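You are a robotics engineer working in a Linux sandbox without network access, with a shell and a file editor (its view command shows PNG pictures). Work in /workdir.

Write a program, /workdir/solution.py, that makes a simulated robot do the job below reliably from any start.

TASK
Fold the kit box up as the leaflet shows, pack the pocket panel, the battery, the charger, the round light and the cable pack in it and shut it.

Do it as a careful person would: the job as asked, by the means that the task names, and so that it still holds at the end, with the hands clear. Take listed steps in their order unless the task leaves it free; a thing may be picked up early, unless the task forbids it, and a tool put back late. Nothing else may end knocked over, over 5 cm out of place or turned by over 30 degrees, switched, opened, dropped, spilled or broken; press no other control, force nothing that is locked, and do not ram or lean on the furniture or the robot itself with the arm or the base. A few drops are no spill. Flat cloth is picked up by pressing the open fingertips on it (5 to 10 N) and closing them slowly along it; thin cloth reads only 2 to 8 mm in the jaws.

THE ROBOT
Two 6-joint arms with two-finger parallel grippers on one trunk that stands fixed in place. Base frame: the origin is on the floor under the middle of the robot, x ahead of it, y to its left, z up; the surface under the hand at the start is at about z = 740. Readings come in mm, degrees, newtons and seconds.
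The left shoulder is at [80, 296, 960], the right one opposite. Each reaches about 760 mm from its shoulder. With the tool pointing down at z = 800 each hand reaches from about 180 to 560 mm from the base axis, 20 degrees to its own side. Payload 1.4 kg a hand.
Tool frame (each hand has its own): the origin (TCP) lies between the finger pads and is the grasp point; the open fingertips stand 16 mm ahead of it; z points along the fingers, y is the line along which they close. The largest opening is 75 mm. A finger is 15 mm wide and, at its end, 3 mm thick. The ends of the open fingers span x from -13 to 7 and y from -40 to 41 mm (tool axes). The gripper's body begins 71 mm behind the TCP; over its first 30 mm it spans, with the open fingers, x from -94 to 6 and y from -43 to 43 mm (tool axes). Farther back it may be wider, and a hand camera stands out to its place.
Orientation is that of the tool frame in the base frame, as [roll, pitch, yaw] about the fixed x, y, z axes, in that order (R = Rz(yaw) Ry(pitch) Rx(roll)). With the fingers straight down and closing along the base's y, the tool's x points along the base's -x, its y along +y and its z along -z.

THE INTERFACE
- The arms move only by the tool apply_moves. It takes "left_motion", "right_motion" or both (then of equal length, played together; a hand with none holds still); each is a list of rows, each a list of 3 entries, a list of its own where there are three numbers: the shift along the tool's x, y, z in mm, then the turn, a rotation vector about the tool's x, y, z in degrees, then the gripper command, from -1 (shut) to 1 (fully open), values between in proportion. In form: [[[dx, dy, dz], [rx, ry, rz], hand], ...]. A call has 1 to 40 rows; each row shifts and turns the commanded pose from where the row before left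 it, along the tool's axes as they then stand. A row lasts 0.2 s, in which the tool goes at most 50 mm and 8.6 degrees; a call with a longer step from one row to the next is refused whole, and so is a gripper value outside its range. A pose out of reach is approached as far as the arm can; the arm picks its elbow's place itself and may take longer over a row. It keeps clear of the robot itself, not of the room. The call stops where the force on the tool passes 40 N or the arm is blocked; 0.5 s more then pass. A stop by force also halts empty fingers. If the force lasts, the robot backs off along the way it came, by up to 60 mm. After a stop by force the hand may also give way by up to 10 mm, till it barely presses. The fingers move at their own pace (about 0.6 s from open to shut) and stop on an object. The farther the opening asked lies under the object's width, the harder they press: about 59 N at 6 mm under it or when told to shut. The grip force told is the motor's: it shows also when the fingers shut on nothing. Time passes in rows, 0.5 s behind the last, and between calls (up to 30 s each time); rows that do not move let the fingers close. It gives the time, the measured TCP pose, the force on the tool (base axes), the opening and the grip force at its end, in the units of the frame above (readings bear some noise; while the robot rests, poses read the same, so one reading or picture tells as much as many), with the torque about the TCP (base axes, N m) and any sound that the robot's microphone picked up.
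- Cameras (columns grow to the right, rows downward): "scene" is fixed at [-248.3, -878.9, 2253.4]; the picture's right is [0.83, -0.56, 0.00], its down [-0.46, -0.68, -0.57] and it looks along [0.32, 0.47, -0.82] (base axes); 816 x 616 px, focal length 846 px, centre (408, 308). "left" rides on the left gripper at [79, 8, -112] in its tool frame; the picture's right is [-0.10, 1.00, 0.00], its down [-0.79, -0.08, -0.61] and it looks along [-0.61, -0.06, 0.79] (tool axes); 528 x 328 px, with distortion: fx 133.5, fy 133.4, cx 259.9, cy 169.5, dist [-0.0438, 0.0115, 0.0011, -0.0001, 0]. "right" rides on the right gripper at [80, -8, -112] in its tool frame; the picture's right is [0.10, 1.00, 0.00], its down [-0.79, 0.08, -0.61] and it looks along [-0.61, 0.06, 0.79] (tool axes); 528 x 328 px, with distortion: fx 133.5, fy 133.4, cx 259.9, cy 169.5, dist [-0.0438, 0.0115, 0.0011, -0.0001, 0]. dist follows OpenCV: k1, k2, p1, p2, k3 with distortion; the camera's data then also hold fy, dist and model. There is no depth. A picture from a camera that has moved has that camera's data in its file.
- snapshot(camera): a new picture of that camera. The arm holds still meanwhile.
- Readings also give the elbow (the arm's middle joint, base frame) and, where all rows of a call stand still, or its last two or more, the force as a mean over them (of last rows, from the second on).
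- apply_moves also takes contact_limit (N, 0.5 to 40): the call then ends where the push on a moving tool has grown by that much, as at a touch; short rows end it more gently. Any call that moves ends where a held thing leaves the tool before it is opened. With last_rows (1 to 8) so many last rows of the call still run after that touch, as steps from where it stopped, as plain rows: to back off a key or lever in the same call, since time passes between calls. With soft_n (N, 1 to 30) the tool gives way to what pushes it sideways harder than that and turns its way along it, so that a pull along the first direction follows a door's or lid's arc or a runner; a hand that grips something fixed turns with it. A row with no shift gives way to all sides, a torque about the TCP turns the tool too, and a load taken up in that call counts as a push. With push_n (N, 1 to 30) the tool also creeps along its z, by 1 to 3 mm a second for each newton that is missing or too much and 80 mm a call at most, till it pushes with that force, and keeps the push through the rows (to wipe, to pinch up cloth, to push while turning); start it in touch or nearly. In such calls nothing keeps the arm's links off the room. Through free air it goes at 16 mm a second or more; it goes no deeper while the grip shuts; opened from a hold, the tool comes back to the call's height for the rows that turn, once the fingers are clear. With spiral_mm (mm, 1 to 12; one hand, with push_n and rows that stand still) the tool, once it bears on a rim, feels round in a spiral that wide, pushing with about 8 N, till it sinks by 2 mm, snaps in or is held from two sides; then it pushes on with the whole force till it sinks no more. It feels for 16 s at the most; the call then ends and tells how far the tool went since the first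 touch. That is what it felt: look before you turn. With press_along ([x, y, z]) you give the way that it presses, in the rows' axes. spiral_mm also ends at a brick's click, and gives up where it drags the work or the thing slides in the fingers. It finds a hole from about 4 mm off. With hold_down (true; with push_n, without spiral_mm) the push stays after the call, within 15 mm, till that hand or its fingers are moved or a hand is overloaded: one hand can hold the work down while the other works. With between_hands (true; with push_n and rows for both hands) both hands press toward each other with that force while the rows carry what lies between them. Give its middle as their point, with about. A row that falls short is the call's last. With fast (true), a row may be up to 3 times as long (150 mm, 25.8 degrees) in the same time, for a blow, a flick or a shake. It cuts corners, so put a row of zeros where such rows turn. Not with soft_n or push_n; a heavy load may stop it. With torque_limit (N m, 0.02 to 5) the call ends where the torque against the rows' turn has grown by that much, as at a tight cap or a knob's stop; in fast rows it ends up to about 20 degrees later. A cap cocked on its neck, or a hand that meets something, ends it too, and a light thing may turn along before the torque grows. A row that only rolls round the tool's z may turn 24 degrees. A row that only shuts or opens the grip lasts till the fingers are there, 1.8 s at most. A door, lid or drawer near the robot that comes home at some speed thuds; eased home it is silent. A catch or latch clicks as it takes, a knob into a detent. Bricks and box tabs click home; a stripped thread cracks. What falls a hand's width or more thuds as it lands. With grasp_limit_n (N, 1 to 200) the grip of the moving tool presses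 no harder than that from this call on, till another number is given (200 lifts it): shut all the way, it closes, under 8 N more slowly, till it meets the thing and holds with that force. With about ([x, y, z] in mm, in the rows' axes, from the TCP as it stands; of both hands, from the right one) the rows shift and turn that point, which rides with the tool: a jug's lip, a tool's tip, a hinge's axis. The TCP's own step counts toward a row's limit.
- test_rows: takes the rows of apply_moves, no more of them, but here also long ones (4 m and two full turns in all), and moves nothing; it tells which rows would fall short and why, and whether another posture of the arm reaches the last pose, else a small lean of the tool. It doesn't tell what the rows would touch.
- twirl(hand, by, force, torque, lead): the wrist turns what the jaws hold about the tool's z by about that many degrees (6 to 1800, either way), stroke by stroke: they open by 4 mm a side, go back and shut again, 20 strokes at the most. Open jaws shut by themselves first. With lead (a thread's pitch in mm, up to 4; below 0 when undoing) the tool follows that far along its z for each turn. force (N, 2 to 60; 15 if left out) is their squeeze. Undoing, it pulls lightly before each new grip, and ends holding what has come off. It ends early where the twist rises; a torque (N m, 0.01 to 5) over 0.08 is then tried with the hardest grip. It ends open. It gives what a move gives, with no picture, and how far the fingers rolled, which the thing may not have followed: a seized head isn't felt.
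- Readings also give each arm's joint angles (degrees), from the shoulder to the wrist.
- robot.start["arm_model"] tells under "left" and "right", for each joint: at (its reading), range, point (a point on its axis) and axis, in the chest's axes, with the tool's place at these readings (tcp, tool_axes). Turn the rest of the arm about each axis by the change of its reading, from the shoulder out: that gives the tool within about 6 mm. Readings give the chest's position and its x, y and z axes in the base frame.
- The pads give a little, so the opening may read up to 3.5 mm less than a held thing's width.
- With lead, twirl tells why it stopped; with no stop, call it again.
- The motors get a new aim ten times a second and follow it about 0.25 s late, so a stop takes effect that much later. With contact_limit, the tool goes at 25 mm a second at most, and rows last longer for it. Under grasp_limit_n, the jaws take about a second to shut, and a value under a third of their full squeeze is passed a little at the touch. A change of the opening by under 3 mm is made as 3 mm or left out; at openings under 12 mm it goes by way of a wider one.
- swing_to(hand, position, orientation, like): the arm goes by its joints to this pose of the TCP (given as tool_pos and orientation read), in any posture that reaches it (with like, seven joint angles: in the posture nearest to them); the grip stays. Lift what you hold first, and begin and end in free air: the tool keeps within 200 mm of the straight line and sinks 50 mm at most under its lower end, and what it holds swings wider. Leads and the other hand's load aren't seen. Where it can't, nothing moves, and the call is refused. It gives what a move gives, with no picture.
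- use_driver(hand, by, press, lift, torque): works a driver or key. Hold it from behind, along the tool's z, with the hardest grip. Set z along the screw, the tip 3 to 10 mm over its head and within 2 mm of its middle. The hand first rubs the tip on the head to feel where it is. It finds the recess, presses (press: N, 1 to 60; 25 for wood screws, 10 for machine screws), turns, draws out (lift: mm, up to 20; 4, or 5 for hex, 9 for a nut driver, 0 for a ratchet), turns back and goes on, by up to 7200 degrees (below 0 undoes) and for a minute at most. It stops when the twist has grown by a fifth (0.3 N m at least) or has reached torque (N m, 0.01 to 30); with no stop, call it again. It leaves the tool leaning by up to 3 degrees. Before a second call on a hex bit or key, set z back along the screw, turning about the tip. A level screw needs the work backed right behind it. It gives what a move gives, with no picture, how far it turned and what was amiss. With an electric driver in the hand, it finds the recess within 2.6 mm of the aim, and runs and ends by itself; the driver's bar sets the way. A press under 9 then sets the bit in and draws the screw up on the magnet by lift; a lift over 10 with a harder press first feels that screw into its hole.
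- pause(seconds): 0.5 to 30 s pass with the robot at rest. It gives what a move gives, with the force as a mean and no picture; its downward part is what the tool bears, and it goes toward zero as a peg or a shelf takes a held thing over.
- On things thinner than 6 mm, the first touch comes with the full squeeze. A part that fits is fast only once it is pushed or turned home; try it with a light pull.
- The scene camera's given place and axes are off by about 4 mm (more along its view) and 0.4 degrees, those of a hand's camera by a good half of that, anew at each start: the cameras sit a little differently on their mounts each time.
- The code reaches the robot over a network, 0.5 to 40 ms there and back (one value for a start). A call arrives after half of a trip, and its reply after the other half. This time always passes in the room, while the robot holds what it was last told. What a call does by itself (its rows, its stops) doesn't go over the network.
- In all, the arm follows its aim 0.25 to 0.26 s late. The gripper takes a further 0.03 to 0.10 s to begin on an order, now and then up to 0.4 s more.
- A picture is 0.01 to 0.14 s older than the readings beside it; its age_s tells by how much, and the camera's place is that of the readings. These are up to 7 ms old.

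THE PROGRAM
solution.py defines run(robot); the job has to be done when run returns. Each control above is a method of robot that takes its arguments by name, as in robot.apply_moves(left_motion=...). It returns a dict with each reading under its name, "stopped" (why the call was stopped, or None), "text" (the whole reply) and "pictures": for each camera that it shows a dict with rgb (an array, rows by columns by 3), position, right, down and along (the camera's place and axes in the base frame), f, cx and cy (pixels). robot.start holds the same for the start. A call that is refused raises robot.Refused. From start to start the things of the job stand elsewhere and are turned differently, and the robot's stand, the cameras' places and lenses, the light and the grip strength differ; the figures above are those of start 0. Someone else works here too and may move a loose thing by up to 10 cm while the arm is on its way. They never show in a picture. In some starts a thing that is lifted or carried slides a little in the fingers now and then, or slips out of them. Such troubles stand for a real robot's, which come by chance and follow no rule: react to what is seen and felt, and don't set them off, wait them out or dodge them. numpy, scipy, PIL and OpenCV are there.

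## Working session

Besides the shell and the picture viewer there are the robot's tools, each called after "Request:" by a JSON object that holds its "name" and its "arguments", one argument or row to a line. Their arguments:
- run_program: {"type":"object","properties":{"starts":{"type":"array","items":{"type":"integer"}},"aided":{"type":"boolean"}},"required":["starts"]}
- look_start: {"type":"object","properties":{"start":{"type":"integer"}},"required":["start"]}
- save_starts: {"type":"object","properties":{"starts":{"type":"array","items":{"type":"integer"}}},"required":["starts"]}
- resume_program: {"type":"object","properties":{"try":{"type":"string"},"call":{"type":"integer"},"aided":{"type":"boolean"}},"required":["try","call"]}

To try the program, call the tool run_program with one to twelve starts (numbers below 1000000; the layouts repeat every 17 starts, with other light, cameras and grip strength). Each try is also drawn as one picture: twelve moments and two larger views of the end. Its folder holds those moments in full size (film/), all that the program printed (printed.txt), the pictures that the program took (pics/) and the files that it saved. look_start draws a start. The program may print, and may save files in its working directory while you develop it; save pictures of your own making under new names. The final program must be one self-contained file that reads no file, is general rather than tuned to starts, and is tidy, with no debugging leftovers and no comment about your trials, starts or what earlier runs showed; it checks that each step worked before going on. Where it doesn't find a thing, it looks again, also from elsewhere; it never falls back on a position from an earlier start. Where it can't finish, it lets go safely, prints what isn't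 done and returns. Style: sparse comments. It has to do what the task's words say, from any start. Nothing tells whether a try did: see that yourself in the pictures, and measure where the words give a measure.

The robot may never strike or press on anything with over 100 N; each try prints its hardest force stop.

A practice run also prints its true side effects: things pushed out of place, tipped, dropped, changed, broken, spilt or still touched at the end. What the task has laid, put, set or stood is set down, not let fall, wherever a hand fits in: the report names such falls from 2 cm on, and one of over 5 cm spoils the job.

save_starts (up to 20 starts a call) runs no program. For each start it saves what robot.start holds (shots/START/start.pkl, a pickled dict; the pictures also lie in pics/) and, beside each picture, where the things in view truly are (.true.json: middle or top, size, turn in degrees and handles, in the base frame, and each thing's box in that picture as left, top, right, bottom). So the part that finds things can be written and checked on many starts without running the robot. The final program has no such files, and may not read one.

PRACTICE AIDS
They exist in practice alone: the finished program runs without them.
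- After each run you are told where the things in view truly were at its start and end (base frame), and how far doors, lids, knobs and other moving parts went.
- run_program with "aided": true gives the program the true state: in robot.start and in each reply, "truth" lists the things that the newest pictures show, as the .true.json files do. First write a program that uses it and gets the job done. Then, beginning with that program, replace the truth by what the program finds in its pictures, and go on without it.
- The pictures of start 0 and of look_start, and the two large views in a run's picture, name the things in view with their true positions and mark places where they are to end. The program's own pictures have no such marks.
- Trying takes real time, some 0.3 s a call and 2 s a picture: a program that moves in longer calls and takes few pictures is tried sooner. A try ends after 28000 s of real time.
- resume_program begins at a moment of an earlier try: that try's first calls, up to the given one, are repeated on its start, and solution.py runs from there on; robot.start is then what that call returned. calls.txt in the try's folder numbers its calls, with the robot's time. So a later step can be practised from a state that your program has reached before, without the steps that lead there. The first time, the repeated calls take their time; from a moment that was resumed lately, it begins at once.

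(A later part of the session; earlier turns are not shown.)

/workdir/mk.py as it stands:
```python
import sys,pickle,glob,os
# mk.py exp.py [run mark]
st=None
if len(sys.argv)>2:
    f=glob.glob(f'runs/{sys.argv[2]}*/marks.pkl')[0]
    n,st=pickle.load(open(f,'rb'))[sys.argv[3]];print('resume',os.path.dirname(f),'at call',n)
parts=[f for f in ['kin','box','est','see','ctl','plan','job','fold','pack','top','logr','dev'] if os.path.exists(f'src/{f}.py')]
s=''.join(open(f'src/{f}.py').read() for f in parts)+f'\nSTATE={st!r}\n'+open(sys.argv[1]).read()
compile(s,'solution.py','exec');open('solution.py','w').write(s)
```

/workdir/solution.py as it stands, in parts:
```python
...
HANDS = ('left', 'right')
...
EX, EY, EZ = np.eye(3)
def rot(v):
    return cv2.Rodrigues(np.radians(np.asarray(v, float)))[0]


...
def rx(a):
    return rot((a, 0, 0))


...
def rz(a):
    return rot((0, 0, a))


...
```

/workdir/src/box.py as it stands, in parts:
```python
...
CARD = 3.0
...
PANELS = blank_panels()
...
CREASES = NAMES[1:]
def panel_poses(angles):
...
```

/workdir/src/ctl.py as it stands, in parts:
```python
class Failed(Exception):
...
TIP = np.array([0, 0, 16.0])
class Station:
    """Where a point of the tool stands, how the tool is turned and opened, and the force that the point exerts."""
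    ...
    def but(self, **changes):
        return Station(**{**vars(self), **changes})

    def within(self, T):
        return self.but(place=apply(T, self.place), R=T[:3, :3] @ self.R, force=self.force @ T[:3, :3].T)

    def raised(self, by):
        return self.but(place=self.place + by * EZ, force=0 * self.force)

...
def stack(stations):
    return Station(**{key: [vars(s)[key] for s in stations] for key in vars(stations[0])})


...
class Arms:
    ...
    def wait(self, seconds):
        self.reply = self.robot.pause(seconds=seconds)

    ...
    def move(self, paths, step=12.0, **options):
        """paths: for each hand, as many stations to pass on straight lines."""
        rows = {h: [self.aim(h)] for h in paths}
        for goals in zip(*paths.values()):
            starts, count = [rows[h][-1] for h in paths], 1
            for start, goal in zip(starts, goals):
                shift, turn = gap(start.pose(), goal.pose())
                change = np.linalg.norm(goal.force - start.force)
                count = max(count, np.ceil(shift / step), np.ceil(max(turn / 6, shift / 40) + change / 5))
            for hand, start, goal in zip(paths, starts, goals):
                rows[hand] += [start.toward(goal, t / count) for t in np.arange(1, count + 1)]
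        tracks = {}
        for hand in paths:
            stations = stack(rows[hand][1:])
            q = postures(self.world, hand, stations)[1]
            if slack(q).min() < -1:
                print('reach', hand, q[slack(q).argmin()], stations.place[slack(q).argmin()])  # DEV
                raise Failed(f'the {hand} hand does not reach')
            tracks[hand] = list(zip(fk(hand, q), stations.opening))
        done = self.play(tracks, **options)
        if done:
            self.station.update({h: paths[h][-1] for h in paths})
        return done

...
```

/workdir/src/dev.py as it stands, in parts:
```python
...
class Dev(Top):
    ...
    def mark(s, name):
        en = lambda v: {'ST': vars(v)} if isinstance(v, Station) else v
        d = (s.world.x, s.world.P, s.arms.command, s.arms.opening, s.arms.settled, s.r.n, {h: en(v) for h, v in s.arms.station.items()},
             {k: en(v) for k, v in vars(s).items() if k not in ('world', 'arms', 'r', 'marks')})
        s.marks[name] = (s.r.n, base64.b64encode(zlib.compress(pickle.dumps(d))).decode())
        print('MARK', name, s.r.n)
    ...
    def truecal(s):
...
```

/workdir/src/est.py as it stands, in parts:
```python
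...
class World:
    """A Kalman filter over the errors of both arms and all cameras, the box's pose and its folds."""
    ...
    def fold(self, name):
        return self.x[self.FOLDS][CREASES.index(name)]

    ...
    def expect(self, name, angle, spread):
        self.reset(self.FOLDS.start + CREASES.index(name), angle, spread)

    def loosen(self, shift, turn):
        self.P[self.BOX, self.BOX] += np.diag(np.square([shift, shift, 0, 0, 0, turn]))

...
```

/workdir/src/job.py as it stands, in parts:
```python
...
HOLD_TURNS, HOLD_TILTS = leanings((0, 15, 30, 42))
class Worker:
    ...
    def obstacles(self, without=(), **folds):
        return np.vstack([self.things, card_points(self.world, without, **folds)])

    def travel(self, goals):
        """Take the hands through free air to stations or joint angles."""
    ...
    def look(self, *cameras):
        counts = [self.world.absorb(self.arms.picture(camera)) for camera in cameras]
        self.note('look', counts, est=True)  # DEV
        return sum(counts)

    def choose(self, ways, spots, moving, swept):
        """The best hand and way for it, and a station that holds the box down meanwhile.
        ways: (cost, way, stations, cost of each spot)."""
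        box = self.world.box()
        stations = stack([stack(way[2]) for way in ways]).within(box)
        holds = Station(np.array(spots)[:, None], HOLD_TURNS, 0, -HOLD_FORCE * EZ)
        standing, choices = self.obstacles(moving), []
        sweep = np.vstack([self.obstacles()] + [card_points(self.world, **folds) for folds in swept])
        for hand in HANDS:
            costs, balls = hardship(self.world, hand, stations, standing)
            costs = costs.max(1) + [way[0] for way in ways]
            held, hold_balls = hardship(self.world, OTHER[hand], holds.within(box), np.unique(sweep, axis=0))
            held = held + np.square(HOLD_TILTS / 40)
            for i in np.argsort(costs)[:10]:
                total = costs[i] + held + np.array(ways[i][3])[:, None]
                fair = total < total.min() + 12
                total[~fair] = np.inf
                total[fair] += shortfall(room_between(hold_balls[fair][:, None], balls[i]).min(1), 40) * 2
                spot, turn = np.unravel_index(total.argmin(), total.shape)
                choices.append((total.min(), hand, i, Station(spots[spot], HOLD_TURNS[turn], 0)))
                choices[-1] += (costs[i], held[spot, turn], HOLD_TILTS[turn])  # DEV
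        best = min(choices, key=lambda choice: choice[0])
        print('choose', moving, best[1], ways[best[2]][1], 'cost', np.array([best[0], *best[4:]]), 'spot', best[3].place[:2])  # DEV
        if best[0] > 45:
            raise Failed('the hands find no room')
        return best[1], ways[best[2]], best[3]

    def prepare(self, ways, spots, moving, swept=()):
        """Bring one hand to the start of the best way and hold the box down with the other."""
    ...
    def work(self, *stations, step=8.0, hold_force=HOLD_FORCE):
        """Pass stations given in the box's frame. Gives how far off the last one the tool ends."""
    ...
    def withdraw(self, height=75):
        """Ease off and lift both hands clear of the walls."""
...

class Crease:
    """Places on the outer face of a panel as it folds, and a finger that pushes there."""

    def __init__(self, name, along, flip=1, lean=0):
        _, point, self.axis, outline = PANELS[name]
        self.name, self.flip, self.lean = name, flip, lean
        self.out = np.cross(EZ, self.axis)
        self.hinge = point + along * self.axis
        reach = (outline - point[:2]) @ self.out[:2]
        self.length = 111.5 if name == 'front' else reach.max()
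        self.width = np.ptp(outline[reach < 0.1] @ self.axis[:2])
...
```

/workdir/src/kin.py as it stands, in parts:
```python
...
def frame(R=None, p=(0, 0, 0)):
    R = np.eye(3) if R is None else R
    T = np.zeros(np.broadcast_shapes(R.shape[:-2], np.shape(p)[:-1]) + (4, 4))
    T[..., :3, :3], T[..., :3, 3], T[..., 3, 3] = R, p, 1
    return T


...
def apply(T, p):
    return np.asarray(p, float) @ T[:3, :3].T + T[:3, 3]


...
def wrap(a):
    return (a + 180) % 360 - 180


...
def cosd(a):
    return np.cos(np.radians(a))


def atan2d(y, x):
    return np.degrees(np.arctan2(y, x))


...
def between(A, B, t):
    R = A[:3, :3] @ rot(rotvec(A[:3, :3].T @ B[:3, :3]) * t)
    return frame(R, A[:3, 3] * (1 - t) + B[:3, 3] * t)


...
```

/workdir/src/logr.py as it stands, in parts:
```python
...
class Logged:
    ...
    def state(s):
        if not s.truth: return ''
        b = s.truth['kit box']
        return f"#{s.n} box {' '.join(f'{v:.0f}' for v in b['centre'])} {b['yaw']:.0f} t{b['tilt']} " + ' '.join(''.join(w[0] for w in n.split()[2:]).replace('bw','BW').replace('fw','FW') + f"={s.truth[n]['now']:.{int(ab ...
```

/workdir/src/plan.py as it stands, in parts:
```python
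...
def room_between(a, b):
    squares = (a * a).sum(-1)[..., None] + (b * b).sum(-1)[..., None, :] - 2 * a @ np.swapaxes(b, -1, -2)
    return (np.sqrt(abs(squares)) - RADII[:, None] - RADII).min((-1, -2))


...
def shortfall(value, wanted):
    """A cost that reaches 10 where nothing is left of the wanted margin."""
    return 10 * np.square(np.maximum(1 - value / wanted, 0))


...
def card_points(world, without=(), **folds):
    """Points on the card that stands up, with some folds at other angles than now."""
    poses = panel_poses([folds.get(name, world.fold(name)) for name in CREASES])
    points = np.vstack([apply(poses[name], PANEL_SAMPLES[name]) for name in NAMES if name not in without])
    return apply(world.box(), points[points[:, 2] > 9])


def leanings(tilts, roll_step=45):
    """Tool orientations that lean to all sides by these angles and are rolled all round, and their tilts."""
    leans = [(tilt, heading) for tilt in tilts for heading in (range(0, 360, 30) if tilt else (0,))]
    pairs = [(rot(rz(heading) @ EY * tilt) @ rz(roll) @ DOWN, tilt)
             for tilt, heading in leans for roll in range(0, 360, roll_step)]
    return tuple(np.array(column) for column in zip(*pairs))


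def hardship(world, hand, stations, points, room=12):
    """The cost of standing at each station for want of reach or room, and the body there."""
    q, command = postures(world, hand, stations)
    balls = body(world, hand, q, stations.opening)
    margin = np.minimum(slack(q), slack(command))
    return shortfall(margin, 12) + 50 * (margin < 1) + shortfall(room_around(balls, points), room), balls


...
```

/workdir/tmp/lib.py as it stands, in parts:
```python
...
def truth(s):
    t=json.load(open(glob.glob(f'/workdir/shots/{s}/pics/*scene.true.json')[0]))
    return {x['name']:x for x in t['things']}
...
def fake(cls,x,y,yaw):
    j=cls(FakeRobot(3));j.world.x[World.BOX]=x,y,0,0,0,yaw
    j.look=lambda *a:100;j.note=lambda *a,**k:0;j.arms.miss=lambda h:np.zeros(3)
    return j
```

```bash
cd /workdir && python3 - <<'E'
s=open('src/job.py').read()
open('src/job.py','w').write(s[:s.index('\n\nclass Crease:')])
E
cat > src/fold.py <<'E'


class Crease:
    """Places on the outer face of a panel as it folds, and a finger that pushes there."""
    TILT = 7

    def __init__(self, name, along, flip=1, lean=0):
        _, point, self.axis, outline = PANELS[name]
        self.name, self.flip = name, flip
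        self.out = np.cross(EZ, self.axis)
        self.hinge = point + along * self.axis
        reach = (outline - point[:2]) @ self.out[:2]
        self.length = 111.5 if name == 'front' else reach.max()
        self.width = np.ptp(outline[reach < 0.1] @ self.axis[:2])
        self.R = rot(-self.TILT * self.axis) @ rot(lean * self.out) @ np.array([-flip * self.axis, flip * self.out, -EZ]).T
        self.floor = 0.0
        self.lean = lean  # DEV

    def __repr__(self): return f'{self.hinge[:2]} flip {self.flip} lean {self.lean}'  # DEV
    def place(self, angle, radius):
        return self.hinge + rot(self.axis * angle) @ (radius * self.out - CARD / 2 * EZ) + self.floor * EZ

    def torque(self, bend):
        """N mm with which the crease resists at so many degrees past its set."""
        return self.width * np.clip(bend / 18, 0, 1) * 1.62

    def finger(self, angle, beyond=0.0, inward=0.0, onward=0.0, overlap=0.0, opening=75):
        """The outer finger's inner face, so far beyond the panel's edge."""
        force = rot(self.axis * angle) @ (onward * EZ - inward * self.out)
        point = TIP + (0, self.flip * opening / 2, -overlap)
        return Station(self.place(angle, self.length + beyond), self.R, opening, force, point)

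    def pry(self, angle, inward):
        return self.finger(angle, 0, inward, min(self.torque(angle) / self.length, 5.5))

    def bend(self, angle, start=10):
        """The panel's edge rides on the finger's face, and later the finger's tip on the panel's face."""
        overlap, opening = np.interp(angle, (start, 70), (6, 12)), np.interp(angle, (45, 80), (75, 30))
        torque = self.torque(angle - start) * np.interp(angle, (60, 130), (1, 0.75))
        if angle + self.TILT >= 90:
            return self.finger(angle, -overlap, 0, torque / (self.length - overlap), 0, opening)
        return self.finger(angle, 0, np.interp(angle, (30, 80), (6.5, 0)), torque / self.length, overlap, opening)


def grid(xs, ys):
    return np.array([(x, y, CARD + 1) for x in xs for y in ys], float)


BASE_SPOTS = grid((-60, -30, 0, 30, 60), (-60, -30, 0, 30, 60))
LID_SPOTS = grid((-60, -30, 0, 30, 60), (-280, -250, -220, -190, -160))
FINGER_END = np.array([(x, s * y, z) for x, y, z in ((-4, 3, 16), (4, 3, 16), (-12, 7, 0), (7, 7, 0)) for s in (-1, 1)])


class Folder(Worker):
    def slide(self, goal):
        """Shift the flat blank between a fingertip at each of its ends."""
        box, ends = self.world.box(), {}
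        for name, hand, alongs in zip(('front', 'flap'), HANDS[::1 if box[1, 1] > 0 else -1],
                                      ((-85, -25, 0, 25, 85), (-65, -30, 0, 30, 65))):
            creases = [Crease(name, *way) for way in product(alongs, (-1, 1))]
            stations = stack([stack([c.finger(0, 8).raised(35).within(box), c.finger(0, 8).within(box),
                                     c.finger(0, 0, 3).within(goal)]) for c in creases])
            costs = hardship(self.world, hand, stations, self.things)[0].max(1) + [abs(c.hinge[0]) / 60 for c in creases]
            ends[hand] = creases[costs.argmin()]

        def move(poses, step, *fingers):
            self.arms.move({h: [c.finger(0, *f).within(T) for T in poses for f in fingers] for h, c in ends.items()}, step)

        self.travel({h: c.finger(0, 8).raised(35).within(box) for h, c in ends.items()})
        self.look(*HANDS)
        box = self.world.box()
        self.arms.move({h: [c.finger(0, 6).raised(5).within(box)] for h, c in ends.items()})
        move([box], 3, (6,), (6, 0, -3))
        for hand, crease in ends.items():
            crease.floor = self.arms.miss(hand)[2]
        self.note('ends', [(c, round(c.floor, 1)) for c in ends.values()])  # DEV
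        move([box], 3, (0, 0, -1.5), (0, 3, -1.5))
        move([between(box, goal, t) for t in np.linspace(0, 1, 5)], 12, (0, 3, -2))
        self.note('slid', *[self.arms.miss(h) for h in HANDS])  # DEV
        self.arms.move({h: [c.finger(0, 0).raised(1).within(goal), c.finger(0, 6).raised(8).within(goal),
                            c.finger(0, 8).raised(35).within(goal)] for h, c in ends.items()})
        self.world.x[World.BOX][[0, 1, 5]] = *goal[:2, 3], atan2d(goal[1, 0], goal[0, 0])
        self.world.loosen(10, 2)
        self.look(*HANDS)

    def ways_to_lift(self, name, alongs, spots, later):
        ways = []
        for along, flip, lean in product(alongs, (-1, 1), (0, -12, 12)):
            crease = Crease(name, along, flip, lean)
            stations = [crease.finger(0, 4).raised(25), crease.finger(0, 4), crease.pry(0, 9), crease.bend(22),
                        crease.bend(45), crease.bend(90), *later(crease)]
            ways.append((abs(lean) / 4, crease, stations, np.square((spots - crease.hinge) @ crease.axis / 50)))
        return ways

    def lift_edge(self, crease):
        """Work a flat panel's edge off the table by friction until the fingertip fits under it."""
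        finger = crease.finger
        miss = self.work(finger(0, 4).raised(12), finger(0, 3).raised(4), finger(0, 3), finger(0, 3, 0, -3), step=14)
        self.note('down', miss)  # DEV
        crease.floor = miss[2]
        miss = self.work(finger(0, 0, 9, -1.5), finger(0, 0, 9, -1), *[crease.pry(angle, 9) for angle in (2, 5, 8)])
        self.note('pry1', miss)  # DEV
        if miss @ crease.out < -10:
            raise Failed('the finger slipped over the edge')
        miss = self.work(finger(3, 0, 6), finger(2), finger(2, 2), finger(0, 2, 0, -2), finger(0, 2, 0, -2),
                         finger(0, 0, 8, -2), finger(0, 0, 8, -1), *[crease.pry(angle, 8.5) for angle in (2, 6, 12, 20, 28)])
        self.note('pry2', miss)  # DEV
        if miss @ crease.out < -10:
            raise Failed('the finger slipped over the edge')
        self.work(finger(15, 0, 5, 1.5), finger(10, 0, 1), finger(9, 4), finger(10, 4, overlap=6))
        self.note('rel')  # DEV
        miss = self.work(*[crease.bend(angle) for angle in (10, 15, 22, 30, 45)], step=6)
        self.note('45', miss)  # DEV
        if miss @ crease.out < -14:
            raise Failed('the finger slipped over the edge')

    def fold_flat(self, name, most, seconds):
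        """Raise a panel that lies on the table, and bend it so far over that it springs back to upright."""
        spots = BASE_SPOTS if PANELS[name][0] == 'base' else LID_SPOTS
        alongs = {'side': (-65, -30, 0, 30, 65), 'flap': (-50, -25, 0, 25, 50),
                  'wing': np.array([-48, -18, 12]) * PANELS[name][2][1]}[name[:4]]
        ways = self.ways_to_lift(name, alongs, spots, lambda crease: [crease.bend(most)])
        crease = self.prepare(ways, spots, [name, 'fear' + name[4:], 'bear' + name[4:]] if name[:4] == 'side' else [name],
                              [{name: angle} for angle in (60, 90, 115, most)])
        self.world.expect(name, 0, 5)
        self.lift_edge(crease)
        miss = self.work(*[crease.bend(angle) for angle in np.linspace(55, most, 10)], step=10)
        self.note('over', miss)  # DEV
        self.arms.wait(seconds)
        self.note('held', self.arms.miss(self.hand))  # DEV
        back = [crease.bend(most - by) for by in (6, 12, 20, 35)]
        self.work(*[s.but(force=s.force * share) for s, share in zip(back, (0.6, 0.3, 0, 0))],
                  crease.finger(90, -8, opening=45), crease.finger(65, -4, opening=55), step=10)
        self.withdraw()
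        self.world.expect(name, 0.62 * (most - 12), 6)
        self.look(*HANDS)

    def fold_ear(self, name, most, seconds):
        side = PANELS[name][0]
        crease = Crease(name, 12 * np.sign(PANELS[name][1][0] * PANELS[name][2][0]))

        def push(angle, R, force=0.0):
            folds = [self.world.fold(side) + 3 * force * cosd(angle) if n == side else 0 for n in CREASES]
            wall = panel_poses(folds)[side]
            normal = wall[:3, :3] @ rot(crease.axis * angle) @ EZ
            standoff = ((FINGER_END - TIP) @ R.T @ normal).max()
            return Station(apply(wall, crease.place(angle, 40)) - standoff * normal, R, 0, force * normal)

        ways = [(tilt / 12, R, [push(-22, R).raised(40), *[push(a, R, 1.8) for a in (-22, 45, 100, most)]], 0 * BASE_SPOTS[:, 0])
                for R, tilt in zip(*leanings((0, 12, 24)))]
        R = self.prepare(ways, BASE_SPOTS, [name, side], [{name: angle} for angle in (60, 90, 120, 150)])
        miss = self.work(push(-22, R), push(-5, R), *[push(a, R, 1.8) for a in np.linspace(15, most, 11)], step=12, hold_force=14)
        self.note('ear', miss)  # DEV
        self.arms.wait(seconds)
        self.note('held')  # DEV
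        self.work(push(most - 15, R, 0.8), *[push(a, R) for a in np.linspace(most - 30, 85, 4)], step=12, hold_force=8)
        self.withdraw()
        self.world.expect(name, 0.58 * (most - 12), 8)
        self.look(*HANDS)
E
sed -i "s/print('choose', moving, best\[1\], ways\[best\[2\]\]\[1\],/print('choose', moving[0], best[1], (lambda w: w[:, 2] if isinstance(w, np.ndarray) else w)(ways[best[2]][1]),/" src/job.py
cat > exp/f1.py <<'E'
def main(d):
    d.truecal()
    d.slide(frame(None,(385,100,740)));d.mark('slid')
    for n in ('side+','side-'): d.fold_flat(n,135,8);d.mark(n)
    for n in ('fear+','fear-','bear+','bear-'): d.fold_ear(n,165,2 if n[0]=='f' else 4);d.mark(n)
E
python3 - <<'E'
exec(open('/workdir/tmp/lib.py').read())
j=fake(Folder,418,99,-4)
j.slide(frame(None,(385,100,740)))
for n in ('side+','side-'):
    t=time.time();j.fold_flat(n,135,8);print(time.time()-t,j.arms.robot.t)
for n in ('fear+','fear-','bear+','bear-'):
    t=time.time();j.fold_ear(n,165,3);print(time.time()-t,j.arms.robot.t)
for n in ('wing+','wing-','flap'):
    t=time.time();j.fold_flat(n,168,5);print(time.time()-t,j.arms.robot.t)
E
python3 mk.py exp/f1.py
```

```text
choose side+ left [101.5  65. ] flip -1 lean 0 cost [ 0.2  0.   0.1 15. ] spot [-60.  60.]
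13.279532432556152 40.6
choose side- right [-101.5    0. ] flip 1 lean 0 cost [ 1.4  0.   0.2 15. ] spot [60. 30.]
7.872175455093384 69.8
choose fear+ left [ 0.  0. -1.] cost [ 0.1  0.   0.1 15. ] spot [-60.  30.]
9.526401996612549 84.9
choose fear- left [ 0.  0. -1.] cost [0. 0. 0. 0.] spot [  0. -60.]
9.943767309188843 105.2
choose bear+ right [ 0.1  0.2 -1. ] cost [ 1.1  1.   0.1 15. ] spot [-30.  60.]
9.757443189620972 122.9
choose bear- right [ 0.  0. -1.] cost [0.1 0.  0.  0. ] spot [30. 60.]
7.607045412063599 138.20000000000002
choose wing+ right [  97. -248.] flip 1 lean 0 cost [ 0.1  0.   0.1 15. ] spot [ -60. -250.]
route cost 12.9
9.818962097167969 167.20000000000005
choose wing- right [ -97. -218.] flip 1 lean 0 cost [ 2.7  0.   1.1 42. ] spot [  30. -160.]
route cost 9.2
9.004264116287231 198.8000000000001
choose flap right [ -25.  -317.7] flip -1 lean 0 cost [ 0.2  0.   0.1 15. ] spot [ -30. -160.]
8.320341348648071 228.40000000000015
```

```bash
cd /workdir && python3 - <<'E'
s=open('src/job.py').read()
a=s.index("        standing, choices = ");b=s.index("        print('choose'")
s=s[:a]+'''        standing, best = self.obstacles(moving), (np.inf,)
        sweep = np.unique(np.vstack([self.obstacles()] + [card_points(self.world, **folds) for folds in swept]), axis=0)
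        for hand in HANDS:
            costs, balls = hardship(self.world, hand, stations, standing)
            costs = costs.max(1) + [way[0] for way in ways]
            held, hold_balls = hardship(self.world, OTHER[hand], holds.within(box), sweep)
            held = held + np.square(HOLD_TILTS / 40)
            for i in np.argsort(costs)[:10]:
                least = costs[i] + held + np.array(ways[i][3])[:, None]
                for spot, turn in zip(*np.unravel_index(np.argsort(least, None)[:1500], least.shape)):
                    if least[spot, turn] > best[0] - 0.2:
                        break
                    total = least[spot, turn] + 2 * shortfall(room_between(hold_balls[spot, turn], balls[i]).min(), 45)
                    if total < best[0]:
                        best = total, hand, i, Station(spots[spot], HOLD_TURNS[turn], 0)
                        best += (costs[i], held[spot, turn], HOLD_TILTS[turn])  # DEV
'''+s[b:]
open('src/job.py','w').write(s)
E
python3 - <<'E'
exec(open('/workdir/tmp/lib.py').read())
j=fake(Folder,385,100,0)
for n in ('side+','side-'):
    t=time.time();j.fold_flat(n,135,8);print(time.time()-t,j.arms.robot.t)
for n in ('fear+',):
    t=time.time();j.fold_ear(n,165,3);print(time.time()-t,j.arms.robot.t)
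E
python3 mk.py exp/f1.py
```

```text
choose side+ left [101.5  65. ] flip -1 lean 0 cost [ 0.2  0.   0.1 15. ] spot [-60.  60.]
route cost 8.2
0.6813039779663086 31.800000000000004
choose side- right [-101.5    0. ] flip 1 lean 0 cost [ 2.1  0.   0.2 15. ] spot [60. 60.]
1.6554718017578125 61.0
choose fear+ left [ 0.  0. -1.] cost [ 0.1  0.   0.1 15. ] spot [-60.  30.]
2.209167718887329 76.10000000000001
```

Request:
{"name": "run_program", "arguments": {
  "starts": [3],
  "aided": true
}}

```text
start 3: the program ran to its end; ended at 184 s after 100 calls; force stops 0; side effects: none; picture: runs/020_start3/film.png
truly, at the start (base frame, mm): kit box middle [418.0, 99.0, 741.0], turned 176.0 degrees; pocket panel middle [614.0, -240.0, 748.0], turned 37.0 degrees; kit box inside top [418.0, 97.0, 743.0], turned 176.0 degrees; battery middle [360.0, -354.0, 749.0], turned -117.0 degrees; charger middle [642.0, 182.0, 749.0], turned -112.0 degrees; round light middle [500.0, 467.0, 749.0], turned 55.0 degrees; cable pack middle [312.0, 369.0, 749.0], turned -174.0 degrees; kit box right front ear middle [298.0, 225.0, 741.0], turned to -0.0 degrees (shut 90.0, open 0.0); kit box front wall middle [426.0, 217.0, 741.0], turned to -0.0 degrees (shut 90.0, open 0.0); kit box wall top middle [428.0, 246.0, 741.0], turned to -0.0 degrees (shut 90.0, open 0.0); kit box inner wall middle [430.0, 276.0, 741.0], turned to -0.0 degrees (shut 90.0, open 0.0); kit box right side middle [290.0, 107.0, 741.0], turned to 0.0 degrees (shut 90.0, open 0.0); kit box lid flap middle [395.0, -240.0, 741.0], turned to 0.0 degrees (shut 90.0, open 0.0); kit box left front ear middle [554.0, 207.0, 741.0], turned to -0.0 degrees (shut 90.0, open 0.0); kit box right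 back ear middle [282.0, -10.0, 741.0], turned to 0.0 degrees (shut 90.0, open 0.0); kit box left side middle [546.0, 90.0, 741.0], turned to 0.0 degrees (shut 90.0, open 0.0)
truly, at the end (base frame, mm): kit box middle [402.0, 94.0, 741.0], turned 176.0 degrees; pocket panel middle [614.0, -240.0, 748.0], turned 37.0 degrees; kit box inside top [401.0, 93.0, 743.0], turned 176.0 degrees; battery middle [360.0, -354.0, 749.0], turned -117.0 degrees; charger middle [642.0, 182.0, 749.0], turned -112.0 degrees; round light middle [500.0, 467.0, 749.0], turned 55.0 degrees; cable pack middle [312.0, 369.0, 749.0], turned -174.0 degrees; kit box right back ear middle [314.0, 14.0, 776.0], turned to 95.6 degrees (shut 90.0, open 0.0); kit box front wall middle [409.0, 212.0, 742.0], turned to 0.7 degrees (shut 90.0, open 0.0); kit box back wall middle [394.0, -24.0, 742.0], turned to 0.0 degrees (shut 90.0, open 0.0); kit box wall top middle [411.0, 242.0, 742.0], turned to 0.3 degrees (shut 90.0, open 0.0); kit box right side middle [292.0, 101.0, 767.0], turned to 72.5 degrees (shut 90.0, open 0.0); kit box left front ear middle [516.0, 205.0, 768.0], turned to 1.9 degrees (shut 90.0, open 0.0); kit box left side middle [509.0, 87.0, 767.0], turned to 76.6 degrees (shut 90.0, open 0.0); kit box right front ear middle [301.0, 219.0, 767.0], turned to 1.3 degrees (shut 90.0, open 0.0); kit box inner wall middle [413.0, 271.0, 743.0], turned to 1.2 degrees (shut 90.0, open 0.0)
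truly, parts that move: kit box right front ear turns from 90 (shut) to 0 (open) degrees: -0 at the start, -3.7 to 2.3 on the way, 1.3 at the end; kit box front wall turns from 90 (shut) to 0 (open) degrees: -0 at the start, -0 to 0.7 on the way, 0.7 at the end; kit box wall top turns from 90 (shut) to 0 (open) degrees: -0 at the start, -0 to 1.3 on the way, 0.3 at the end; kit box inner wall turns from 90 (shut) to 0 (open) degrees: -0 at the start, -0 to 1.3 on the way, 1.2 at the end; kit box right side turns from 90 (shut) to 0 (open) degrees: 0 at the start, 0 to 136.4 on the way, 72.5 at the end; kit box lid flap turns from 90 (shut) to 0 (open) degrees: 0 at the start, 0 to 0 on the way, -0 at the end; kit box left front ear turns from 90 (shut) to 0 (open) degrees: -0 at the start, -4.3 to 3.1 on the way, 1.9 at the end; kit box right back ear turns from 90 (shut) to 0 (open) degrees: 0 at the start, -3.6 to 167.6 on the way, 95.6 at the end
s=80 rbe=-1.0 rfe=-1.0 rs=80 wt=0.5 | est [402.3  96.5  -3.3] side+=79~0 fear+=89~8 side-=79~0
MARK fear+ 70
choose fear- left [ 0.  0. -1.] cost [ 0.2  0.   0.1 15. ] spot [  0. -60.]
124s look [255, 185] #73 box 402 94 741 176 t0 lbe=-0.9 ls=80 rbe=-1.0 rfe=-1.0 rs=80 wt=0.5 | est [402.6  95.3  -3.6] side+=79~0 fear+=88~2 side-=79~0
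126s hold [ 0.5  1.2 -1. ] #74 box 402 94 741 176 t0 lbe=-0.9 ls=80 rbe=-1.0 rfe=-1.0 rs=80 wt=0.5 F [ 0.8 -0.6 -0.4] w0
131s ear [-6.5 39.8 10.6] #75 box 402 94 741 176 t0 iw=1.3 lbe=-0.9 ls=80 rbe=-1.0 rfe=0.5 rs=94 wt=1.0 F [ 1.9  7.3 19.3] w0
134s held #76 box 402 94 741 176 t0 iw=1.2 lbe=-0.9 ls=80 rbe=-1.0 rfe=0.5 rs=75 wt=1.0 F [-1.   9.9  8.3] w0
138s look [180, 167] #80 box 402 94 742 176 t0 iw=1.2 lbe=-0.9 ls=80 rbe=-1.0 rfe=1.4 rs=80 wt=1.0 | est [401.6  95.5  -3.4] side+=79~0 fear+=88~1 side-=79~0 fear-=88~8
MARK fear- 80
choose bear+ right [ 0.1  0.2 -1. ] cost [ 1.8  1.7  0.1 15. ] spot [ 0. 60.]
145s look [138, 168] #83 box 402 94 742 176 t0 iw=1.2 lbe=-0.9 lfe=2.1 ls=80 rfe=1.4 rs=80 wt=1.0 | est [402.   95.4  -3.4] side+=79~0 fear+=88~1 side-=79~0 fear-=88~8
148s hold [-1.1  1.   0.3] #84 box 402 94 741 176 t0 iw=1.2 lbe=-0.9 lfe=2.1 ls=80 rfe=1.4 rs=80 wt=1.0 F [-0.   0.5  0.1] w0
153s ear [8.4 3.  4.3] #85 box 402 94 741 176 t0 FW=0.7 iw=1.2 lbe=-0.8 lfe=2.0 ls=78 rfe=1.4 rs=80 F [-4.8 -3.9  0. ] w0
157s held #86 box 402 94 741 176 t0 FW=0.7 iw=1.2 lbe=-0.8 lfe=2.0 ls=77 rfe=1.4 rs=80 F [-1.9 -1.8 -0.2] w0
161s look [114, 115] #90 box 402 94 741 176 t0 FW=0.7 iw=1.2 lbe=-0.8 lfe=2.0 ls=77 rfe=1.3 rs=80 | est [400.9  96.4  -3.6] side+=79~0 fear+=88~1 bear+=89~8 side-=79~0 fear-=88~8
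MARK bear+ 90
choose bear- right [ 0.  0. -1.] cost [ 0.1  0.   0.1 15. ] spot [ 0. 60.]
169s look [94, 118] #93 box 402 94 741 176 t0 FW=0.7 iw=1.2 lfe=2.0 ls=77 rbe=-1.0 rfe=1.3 rs=80 | est [401.2  96.5  -3.5] side+=79~0 fear+=88~1 bear+=89~8 side-=79~0 fear-=87~6
171s hold [0.3 1.6 0.4] #94 box 402 94 741 176 t0 FW=0.7 iw=1.2 lfe=2.0 ls=77 rbe=-1.0 rfe=1.3 rs=80 F [ 0.5  0.8 -0.7] w0
176s ear [-4.7 -4.7  1.5] #95 box 402 94 741 176 t0 FW=0.7 iw=1.2 lfe=1.9 ls=77 rbe=168 rfe=1.3 rs=74 F [-0.4 -3.6  0.7] w0
180s held #96 box 402 94 741 176 t0 FW=0.7 iw=1.2 lfe=1.9 ls=77 rbe=167 rfe=1.3 rs=73 F [-1.2 -2.5  0.8] w0
184s look [46, 117] #100 box 402 94 741 176 t0 FW=0.7 iw=1.2 lfe=1.9 ls=77 rbe=96 rfe=1.3 rs=72 | est [401.5  95.2  -3.5] side+=79~0 fear+=88~1 bear+=89~8 side-=79~0 fear-=87~4 bear-=89~8
MARK bear- 100
real 174 cpu 27
```

```bash
cd /workdir && head -44 runs/020_start3/printed.txt | sed -E 's/ box ([0-9]+ [0-9-]+) 74[0-9] ([0-9-]+) t0/ b\1,\2/; s/ (lbe|rbe|wt|iw)=[-0-9.]+//g' | cut -c1-170
```

```text
2s look [378] #2 b418 99,176  | est [418.   99.   -3.9] 
[314, 299] [169, 222] [142, 178] [155, 200] [253, 210] [139, 207] MARK cal 20
24s look [184, 209] #23 b418 99,176  | est [418.   99.   -3.7] 
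26s ends [([ 0.  91.5] flip 1 lean 0, np.float64(2.2)), ([   0.  -317.7] flip -1 lean 0, np.float64(0.6))] #25 b418 99,176  
29s slid [26.   0.2  1.1] [9.7 1.5 1. ] #27 b405 100,178  
31s look [222, 242] #30 b402 100,179  | est [402.3 100.6  -1.3] 
MARK slid 30
choose side+ left [101.5  65. ] flip -1 lean 0 cost [ 0.2  0.   0.1 15. ] spot [-60.  60.]
route cost 8.1
35s look [140, 130] #33 b402 100,179  | est [402.3 100.3  -1.3] 
37s hold [-2.4  3.3  0.1] #34 b402 100,179  F [-4.3  1.8  1.4] w75
39s down [ 0.8 -1.3  3. ] #35 b402 100,179  F [4.  0.2 8.1] w75
41s pry1 [ 1.2 -1.9 -1.3] #36 b402 100,179 ls=6.7 F [ 6.4  0.1 -2. ] w75
44s pry2 [ 1.2 -0.4 -0.6] #37 b402 100,179 ls=28 F [11.8 -0.1 -1.6] w75
46s rel #38 b402 100,179 ls=10 F [-0.4 -0.   0.3] w75
48s 45 [ 4.3 -1.  -1. ] #39 b402 100,179 ls=40 F [ 7.7 -0.1 -0.5] w75
51s over [-2.8 -0.5 -0. ] #40 b402 100,179 lfe=-2.3 ls=136 F [5.8 0.8 4.6] w30
59s held [-3.4 -0.4 -0.6] #41 b402 100,179 lfe=-4.3 ls=137 F [4.1 0.4 4.4] w30
64s look [131, 120] #45 b403 100,178 lfe=-1.0 ls=80 | est [402.6 101.9  -1.1] side+=79~1
MARK side+ 45
choose side- right [-101.5  -65. ] flip 1 lean 0 cost [ 2.3  0.   0.6 30. ] spot [30.  0.]
68s look [137, 117] #48 b403 100,178 lfe=-1.0 ls=80 | est [402.7 101.7  -1.1] side+=79~0
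70s hold [ 0.1 -1.8  3.5] #49 b403 100,178 lfe=-1.0 ls=80 F [ 1.   1.5 -0.3] w75
72s down [ 3.   4.4 -1.9] #50 b403 100,178 lfe=-1.0 ls=80 F [-1.9 -1.9  1.3] w75
74s pry1 [ 0.4  6.1 -1.6] #51 b403 100,178 lfe=-1.0 ls=80 rs=6.1 F [-8.6  1.  -3. ] w75
77s pry2 [ 1.8  5.  -1.1] #52 b403 100,179 lfe=-1.0 ls=80 rs=30 F [-9.2 -0.6 -1. ] w75
79s rel #53 b403 100,179 lfe=-1.0 ls=80 rs=11 F [0.4 0.1 0.3] w75
81s 45 [-0.7  3.4  1.5] #54 b403 100,179 lfe=-1.0 ls=80 rs=42 F [-8.6 -2.9 -1.6] w75
84s over [2.6 1.7 1.5] #55 b403 100,179 lfe=-0.9 ls=80 rfe=-1.9 rs=136 F [-5.7 -4.3  6.6] w30
92s held [3.1 1.8 1.4] #56 b403 100,179 lfe=-0.9 ls=80 rfe=-3.7 rs=136 F [-4.4 -2.1  5.1] w30
97s look [132, 129] #60 b403 100,179 lfe=-0.9 ls=80 rfe=-1.0 rs=80 | est [402.4 100.2  -1.1] side+=79~0 side-=80~0
MARK side- 60
choose fear+ left [ 0.  0. -1.] cost [ 0.1  0.   0.1 15. ] spot [-60. -30.]
101s look [110, 119] #63 b403 100,179 lfe=-0.9 ls=80 rfe=-1.0 rs=80 | est [403.1 100.4  -1.1] side+=79~0 side-=79~0
103s hold [0.8 3.  0.3] #64 b403 100,179 lfe=-0.9 ls=80 rfe=-1.0 rs=80 F [-2.  -0.1  0.2] w0
108s ear [15.   3.4  2.2] #65 b404 90,174 lfe=3.1 ls=93 rfe=-1.0 rs=80 F [-3.5  2.1 -0.2] w0
110s held #66 b404 90,174 lfe=3.1 ls=93 rfe=-1.0 rs=80 F [-1.2  0.9 -0. ] w0
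114s look [111, 229] #70 b402 94,176 lfe=2.1 ls=80 rfe=-1.0 rs=80 | est [402.3  96.5  -3.3] side+=79~0 fear+=89~8 side-=79~0
MARK fear+ 70
choose fear- left [ 0.  0. -1.] cost [ 0.2  0.   0.1 15. ] spot [  0. -60.]
124s look [255, 185] #73 b402 94,176 ls=80 rfe=-1.0 rs=80 | est [402.6  95.3  -3.6] side+=79~0 fear+=88~2 side-=79~0
126s hold [ 0.5  1.2 -1. ] #74 b402 94,176 ls=80 rfe=-1.0 rs=80 F [ 0.8 -0.6 -0.4] w0
131s ear [-6.5 39.8 10.6] #75 b402 94,176 ls=80 rfe=0.5 rs=94 F [ 1.9  7.3 19.3] w0
134s held #76 b402 94,176 ls=80 rfe=0.5 rs=75 F [-1.   9.9  8.3] w0
```

View /workdir/runs/020_start3/film.png

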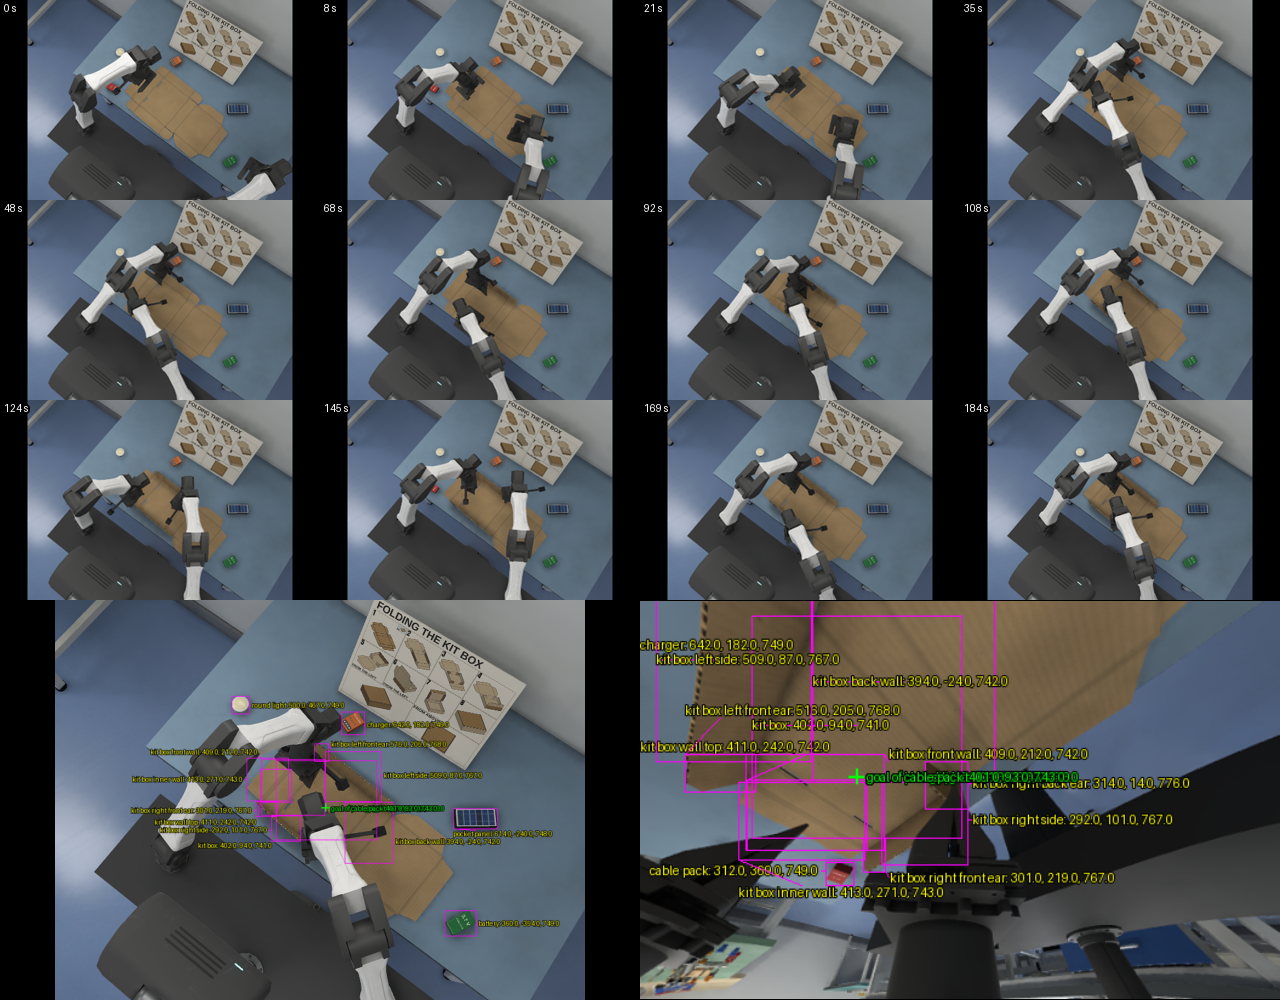

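```bash
cd /workdir && python3 - <<'E'
s=open('src/fold.py').read()
s=s[:s.index("    def fold_ear(")]+'''    def fold_ear(self, name, most, seconds):
        """Take an ear from above and turn it in with the wrist."""
        side, point, axis, _ = PANELS[name]
        sx, sy = np.sign(point[:2])

        def grip(angle, flip, opening):
            out = rz(sx * sy * angle) @ EY * sy
            R = np.array([flip * out, flip * np.cross(out, EZ), -EZ]).T
            return Station((sx * 101.5, sy * 88.3, 39) + out * (36 + 3 * flip), R, opening)

        def above(flip):
            station = grip(0, flip, 36)
            return station.but(place=station.place + EX * sx * 45 * cosd(self.world.fold(side)))

        spots = np.vstack([BASE_SPOTS, LID_SPOTS[4::5]])
        ways = [(0, flip, [above(flip).raised(40), *[grip(a, flip, 10) for a in np.linspace(0, most, 7)]], spots[:, 1] < -90)
                for flip in (-1, 1)]
        flip = self.prepare(ways, spots, [name, side], [{name: angle} for angle in (60, 90, 120, 150)])
        miss = self.work(above(flip).raised(20), above(flip), step=12, hold_force=12)
        self.note('around', miss)  # DEV
        miss = self.work(*[grip(0, flip, 0)] * 4, *[grip(a, flip, 0) for a in np.linspace(0, most, 9)], step=20, hold_force=14)
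        self.note('ear', miss)  # DEV
        self.arms.wait(seconds)
        self.note('held')  # DEV
        self.work(*[grip(a, flip, 0) for a in np.linspace(most, 92, 4)], *[grip(92, flip, 36)] * 4, step=20, hold_force=12)
        self.withdraw()
        self.world.expect(name, 0.6 * (most - 12), 5)
        self.look(*HANDS)

    def fold_front(self):
        """Raise the front wall, roll the inner wall over the ears, and press its tabs into their slots."""
        def raise_to(crease, angle, force=3.3):
            station = crease.finger(angle, -13, 0, force, 0, 60)
            return station.but(point=TIP - EY * crease.flip * 33)

        def roll(crease, angle, force=7.0, squeeze=0.0):
            top = min(0.55 * angle, 90) if angle < 150 else angle / 4 + 45
            inner = panel_poses([{'front': 90, 'top': top, 'inner': angle - top}.get(n, 0) for n in CREASES])['inner']
            place = apply(inner, (crease.hinge[0], 190, 0))
            opening = max(93 - place[1] + np.interp(angle, (90, 115), (12, 0)) - squeeze, 0) if angle >= 90 else 60
            R = rx(np.interp(angle, (0, 60, 110, 150), (0, 14, 14, 7))) @ crease.R
            edge = opening / 2 + np.interp(angle, (60, 100), (3, 0))
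            return Station(place, R, opening, inner[:3, 2] * force, TIP - EY * crease.flip * edge)

        ways = self.ways_to_lift('front', (-15, 0, 15), BASE_SPOTS, lambda c: [roll(c, a) for a in (30, 90, 130, 180)], (0,))
        crease = self.prepare(ways, BASE_SPOTS, ['front', 'top', 'inner', 'fear+', 'fear-'],
                              [dict(front=90, top=a, inner=a) for a in (30, 45, 60)])
        self.lift_edge(crease)
        miss = self.work(*[crease.bend(angle) for angle in (55, 65, 75, 85, 95, 105)], step=12)
        self.note('up', miss)  # DEV
        self.work(crease.finger(90, -10, 0, 1.5, 0, 40), crease.finger(70, -6, opening=60), crease.finger(45, 0, opening=60),
                  raise_to(crease, 60, 0).raised(35), raise_to(crease, 35, 0).but(place=crease.place(35, 130)),
                  raise_to(crease, 35, 0), step=15)
        self.note('behind')  # DEV
        miss = self.work(*[raise_to(crease, a) for a in (60, 75, 90, 100)], *[roll(crease, a) for a in (40, 55, 70, 90)], step=12)
        self.note('roll90', miss)  # DEV
        for a in (105, 120, 135, 150, 165, 180):
            s = roll(crease, a)
            miss = self.work(s.but(force=s.force * (1, 0, 1) + (0, -3, 0)), step=6)
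            self.note(f'roll{a}', miss)  # DEV
        self.work(*[roll(crease, 180, 0, 10)] * 4)
        self.note('squeezed')  # DEV
        self.work(*[roll(crease, 180, 0).but(opening=40)] * 4)
        self.withdraw()
        for name in ('front', 'top', 'inner', 'side+', 'side-', 'fear+', 'fear-'):
            self.world.expect(name, 90, 3)
        self.look(*HANDS)
'''
s=s.replace("def ways_to_lift(self, name, alongs, spots, later):","def ways_to_lift(self, name, alongs, spots, later, leans=(0, -12, 12)):").replace("product(alongs, (-1, 1), (0, -12, 12))","product(alongs, (-1, 1), leans)")
s=s[:s.index("FINGER_END =")]+s[s.index("\n\nclass Folder"):]
s=s.replace("crease.floor = self.arms.miss(hand)[2]\n","crease.floor = self.arms.miss(hand)[2] + 0.7\n").replace("move([box], 3, (0, 0, -1.5), (0, 3, -1.5))","move([box], 3, (0,), (0, 3))").replace("12, (0, 3, -2))","12, (0, 3))")
open('src/fold.py','w').write(s)
s=open('src/ctl.py').read()
s=s.replace("np.ceil(max(turn / 6, shift / 40) + change / 5))","np.ceil(max(turn / 8, shift / 40) + change / 5))")
open('src/ctl.py','w').write(s)
s=open('src/logr.py').read()
s=s[:s.index("        return f\"#{s.n} box")]+'''        return f"#{s.n} b{b['centre'][0]:.0f},{b['centre'][1]:.0f},{wrap(b['yaw'] + 180):.0f}{' TILT%d' % b['tilt'] if b['tilt'] else ''} " + ' '.join(''.join(w[0] for w in n.split()[2:]).replace('bw','BW').replace('fw','FW') + f"={s.truth[n]['now']:.0f}" for n in sorted(s.truth) if 'now' in s.truth[n] and s.changed(n))
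    told = {}
    def changed(s, n):
        if abs(s.truth[n]['now'] - s.told.get(n, 0)) < 1.3: return False
        s.told[n] = s.truth[n]['now']; return True
'''
open('src/logr.py','w').write(s)
E
cat > exp/f2.py <<'E'
def main(d):
    for n in ('fear+','fear-','bear+','bear-'): d.fold_ear(n,155 if n[0]=='f' else 160,3 if n[0]=='f' else 8);d.mark(n)
    d.fold_front();d.mark('front')
E
python3 - <<'E'
exec(open('/workdir/tmp/lib.py').read())
j=fake(Folder,402,100,0)
for n in ('side+','side-'): j.world.expect(n,80,1)
for n in ('fear+','fear-','bear+','bear-'):j.fold_ear(n,160,3)
j.fold_front();print(j.arms.robot.t)
E
python3 mk.py exp/f2.py 020 side-
```

```text
choose fear+ left 1 cost [ 0.6  0.   0.6 30. ] spot [  0. -60.]
choose fear- left -1 cost [ 0.6  0.   0.6 30. ] spot [ 30. -60.]
choose bear+ left 1 cost [76.  73.8  1.1 42. ] spot [ -60. -160.]
resume runs/020_start3 at call 60Traceback (most recent call last):
  File "<stdin>", line 4, in <module>
  File "/workdir/src/fold.py", line 154, in fold_ear
    flip = self.prepare(ways, spots, [name, side], [{name: angle} for angle in (60, 90, 120, 150)])
  File "/workdir/src/job.py", line 65, in prepare
    self.hand, (_, way, stations, _), hold = self.choose(ways, spots, moving, swept)
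                                             ~~~~~~~~~~~^^^^^^^^^^^^^^^^^^^^^^^^^^^^
  File "/workdir/src/job.py", line 60, in choose
    raise Failed('the hands find no room')
Failed: the hands find no room
```

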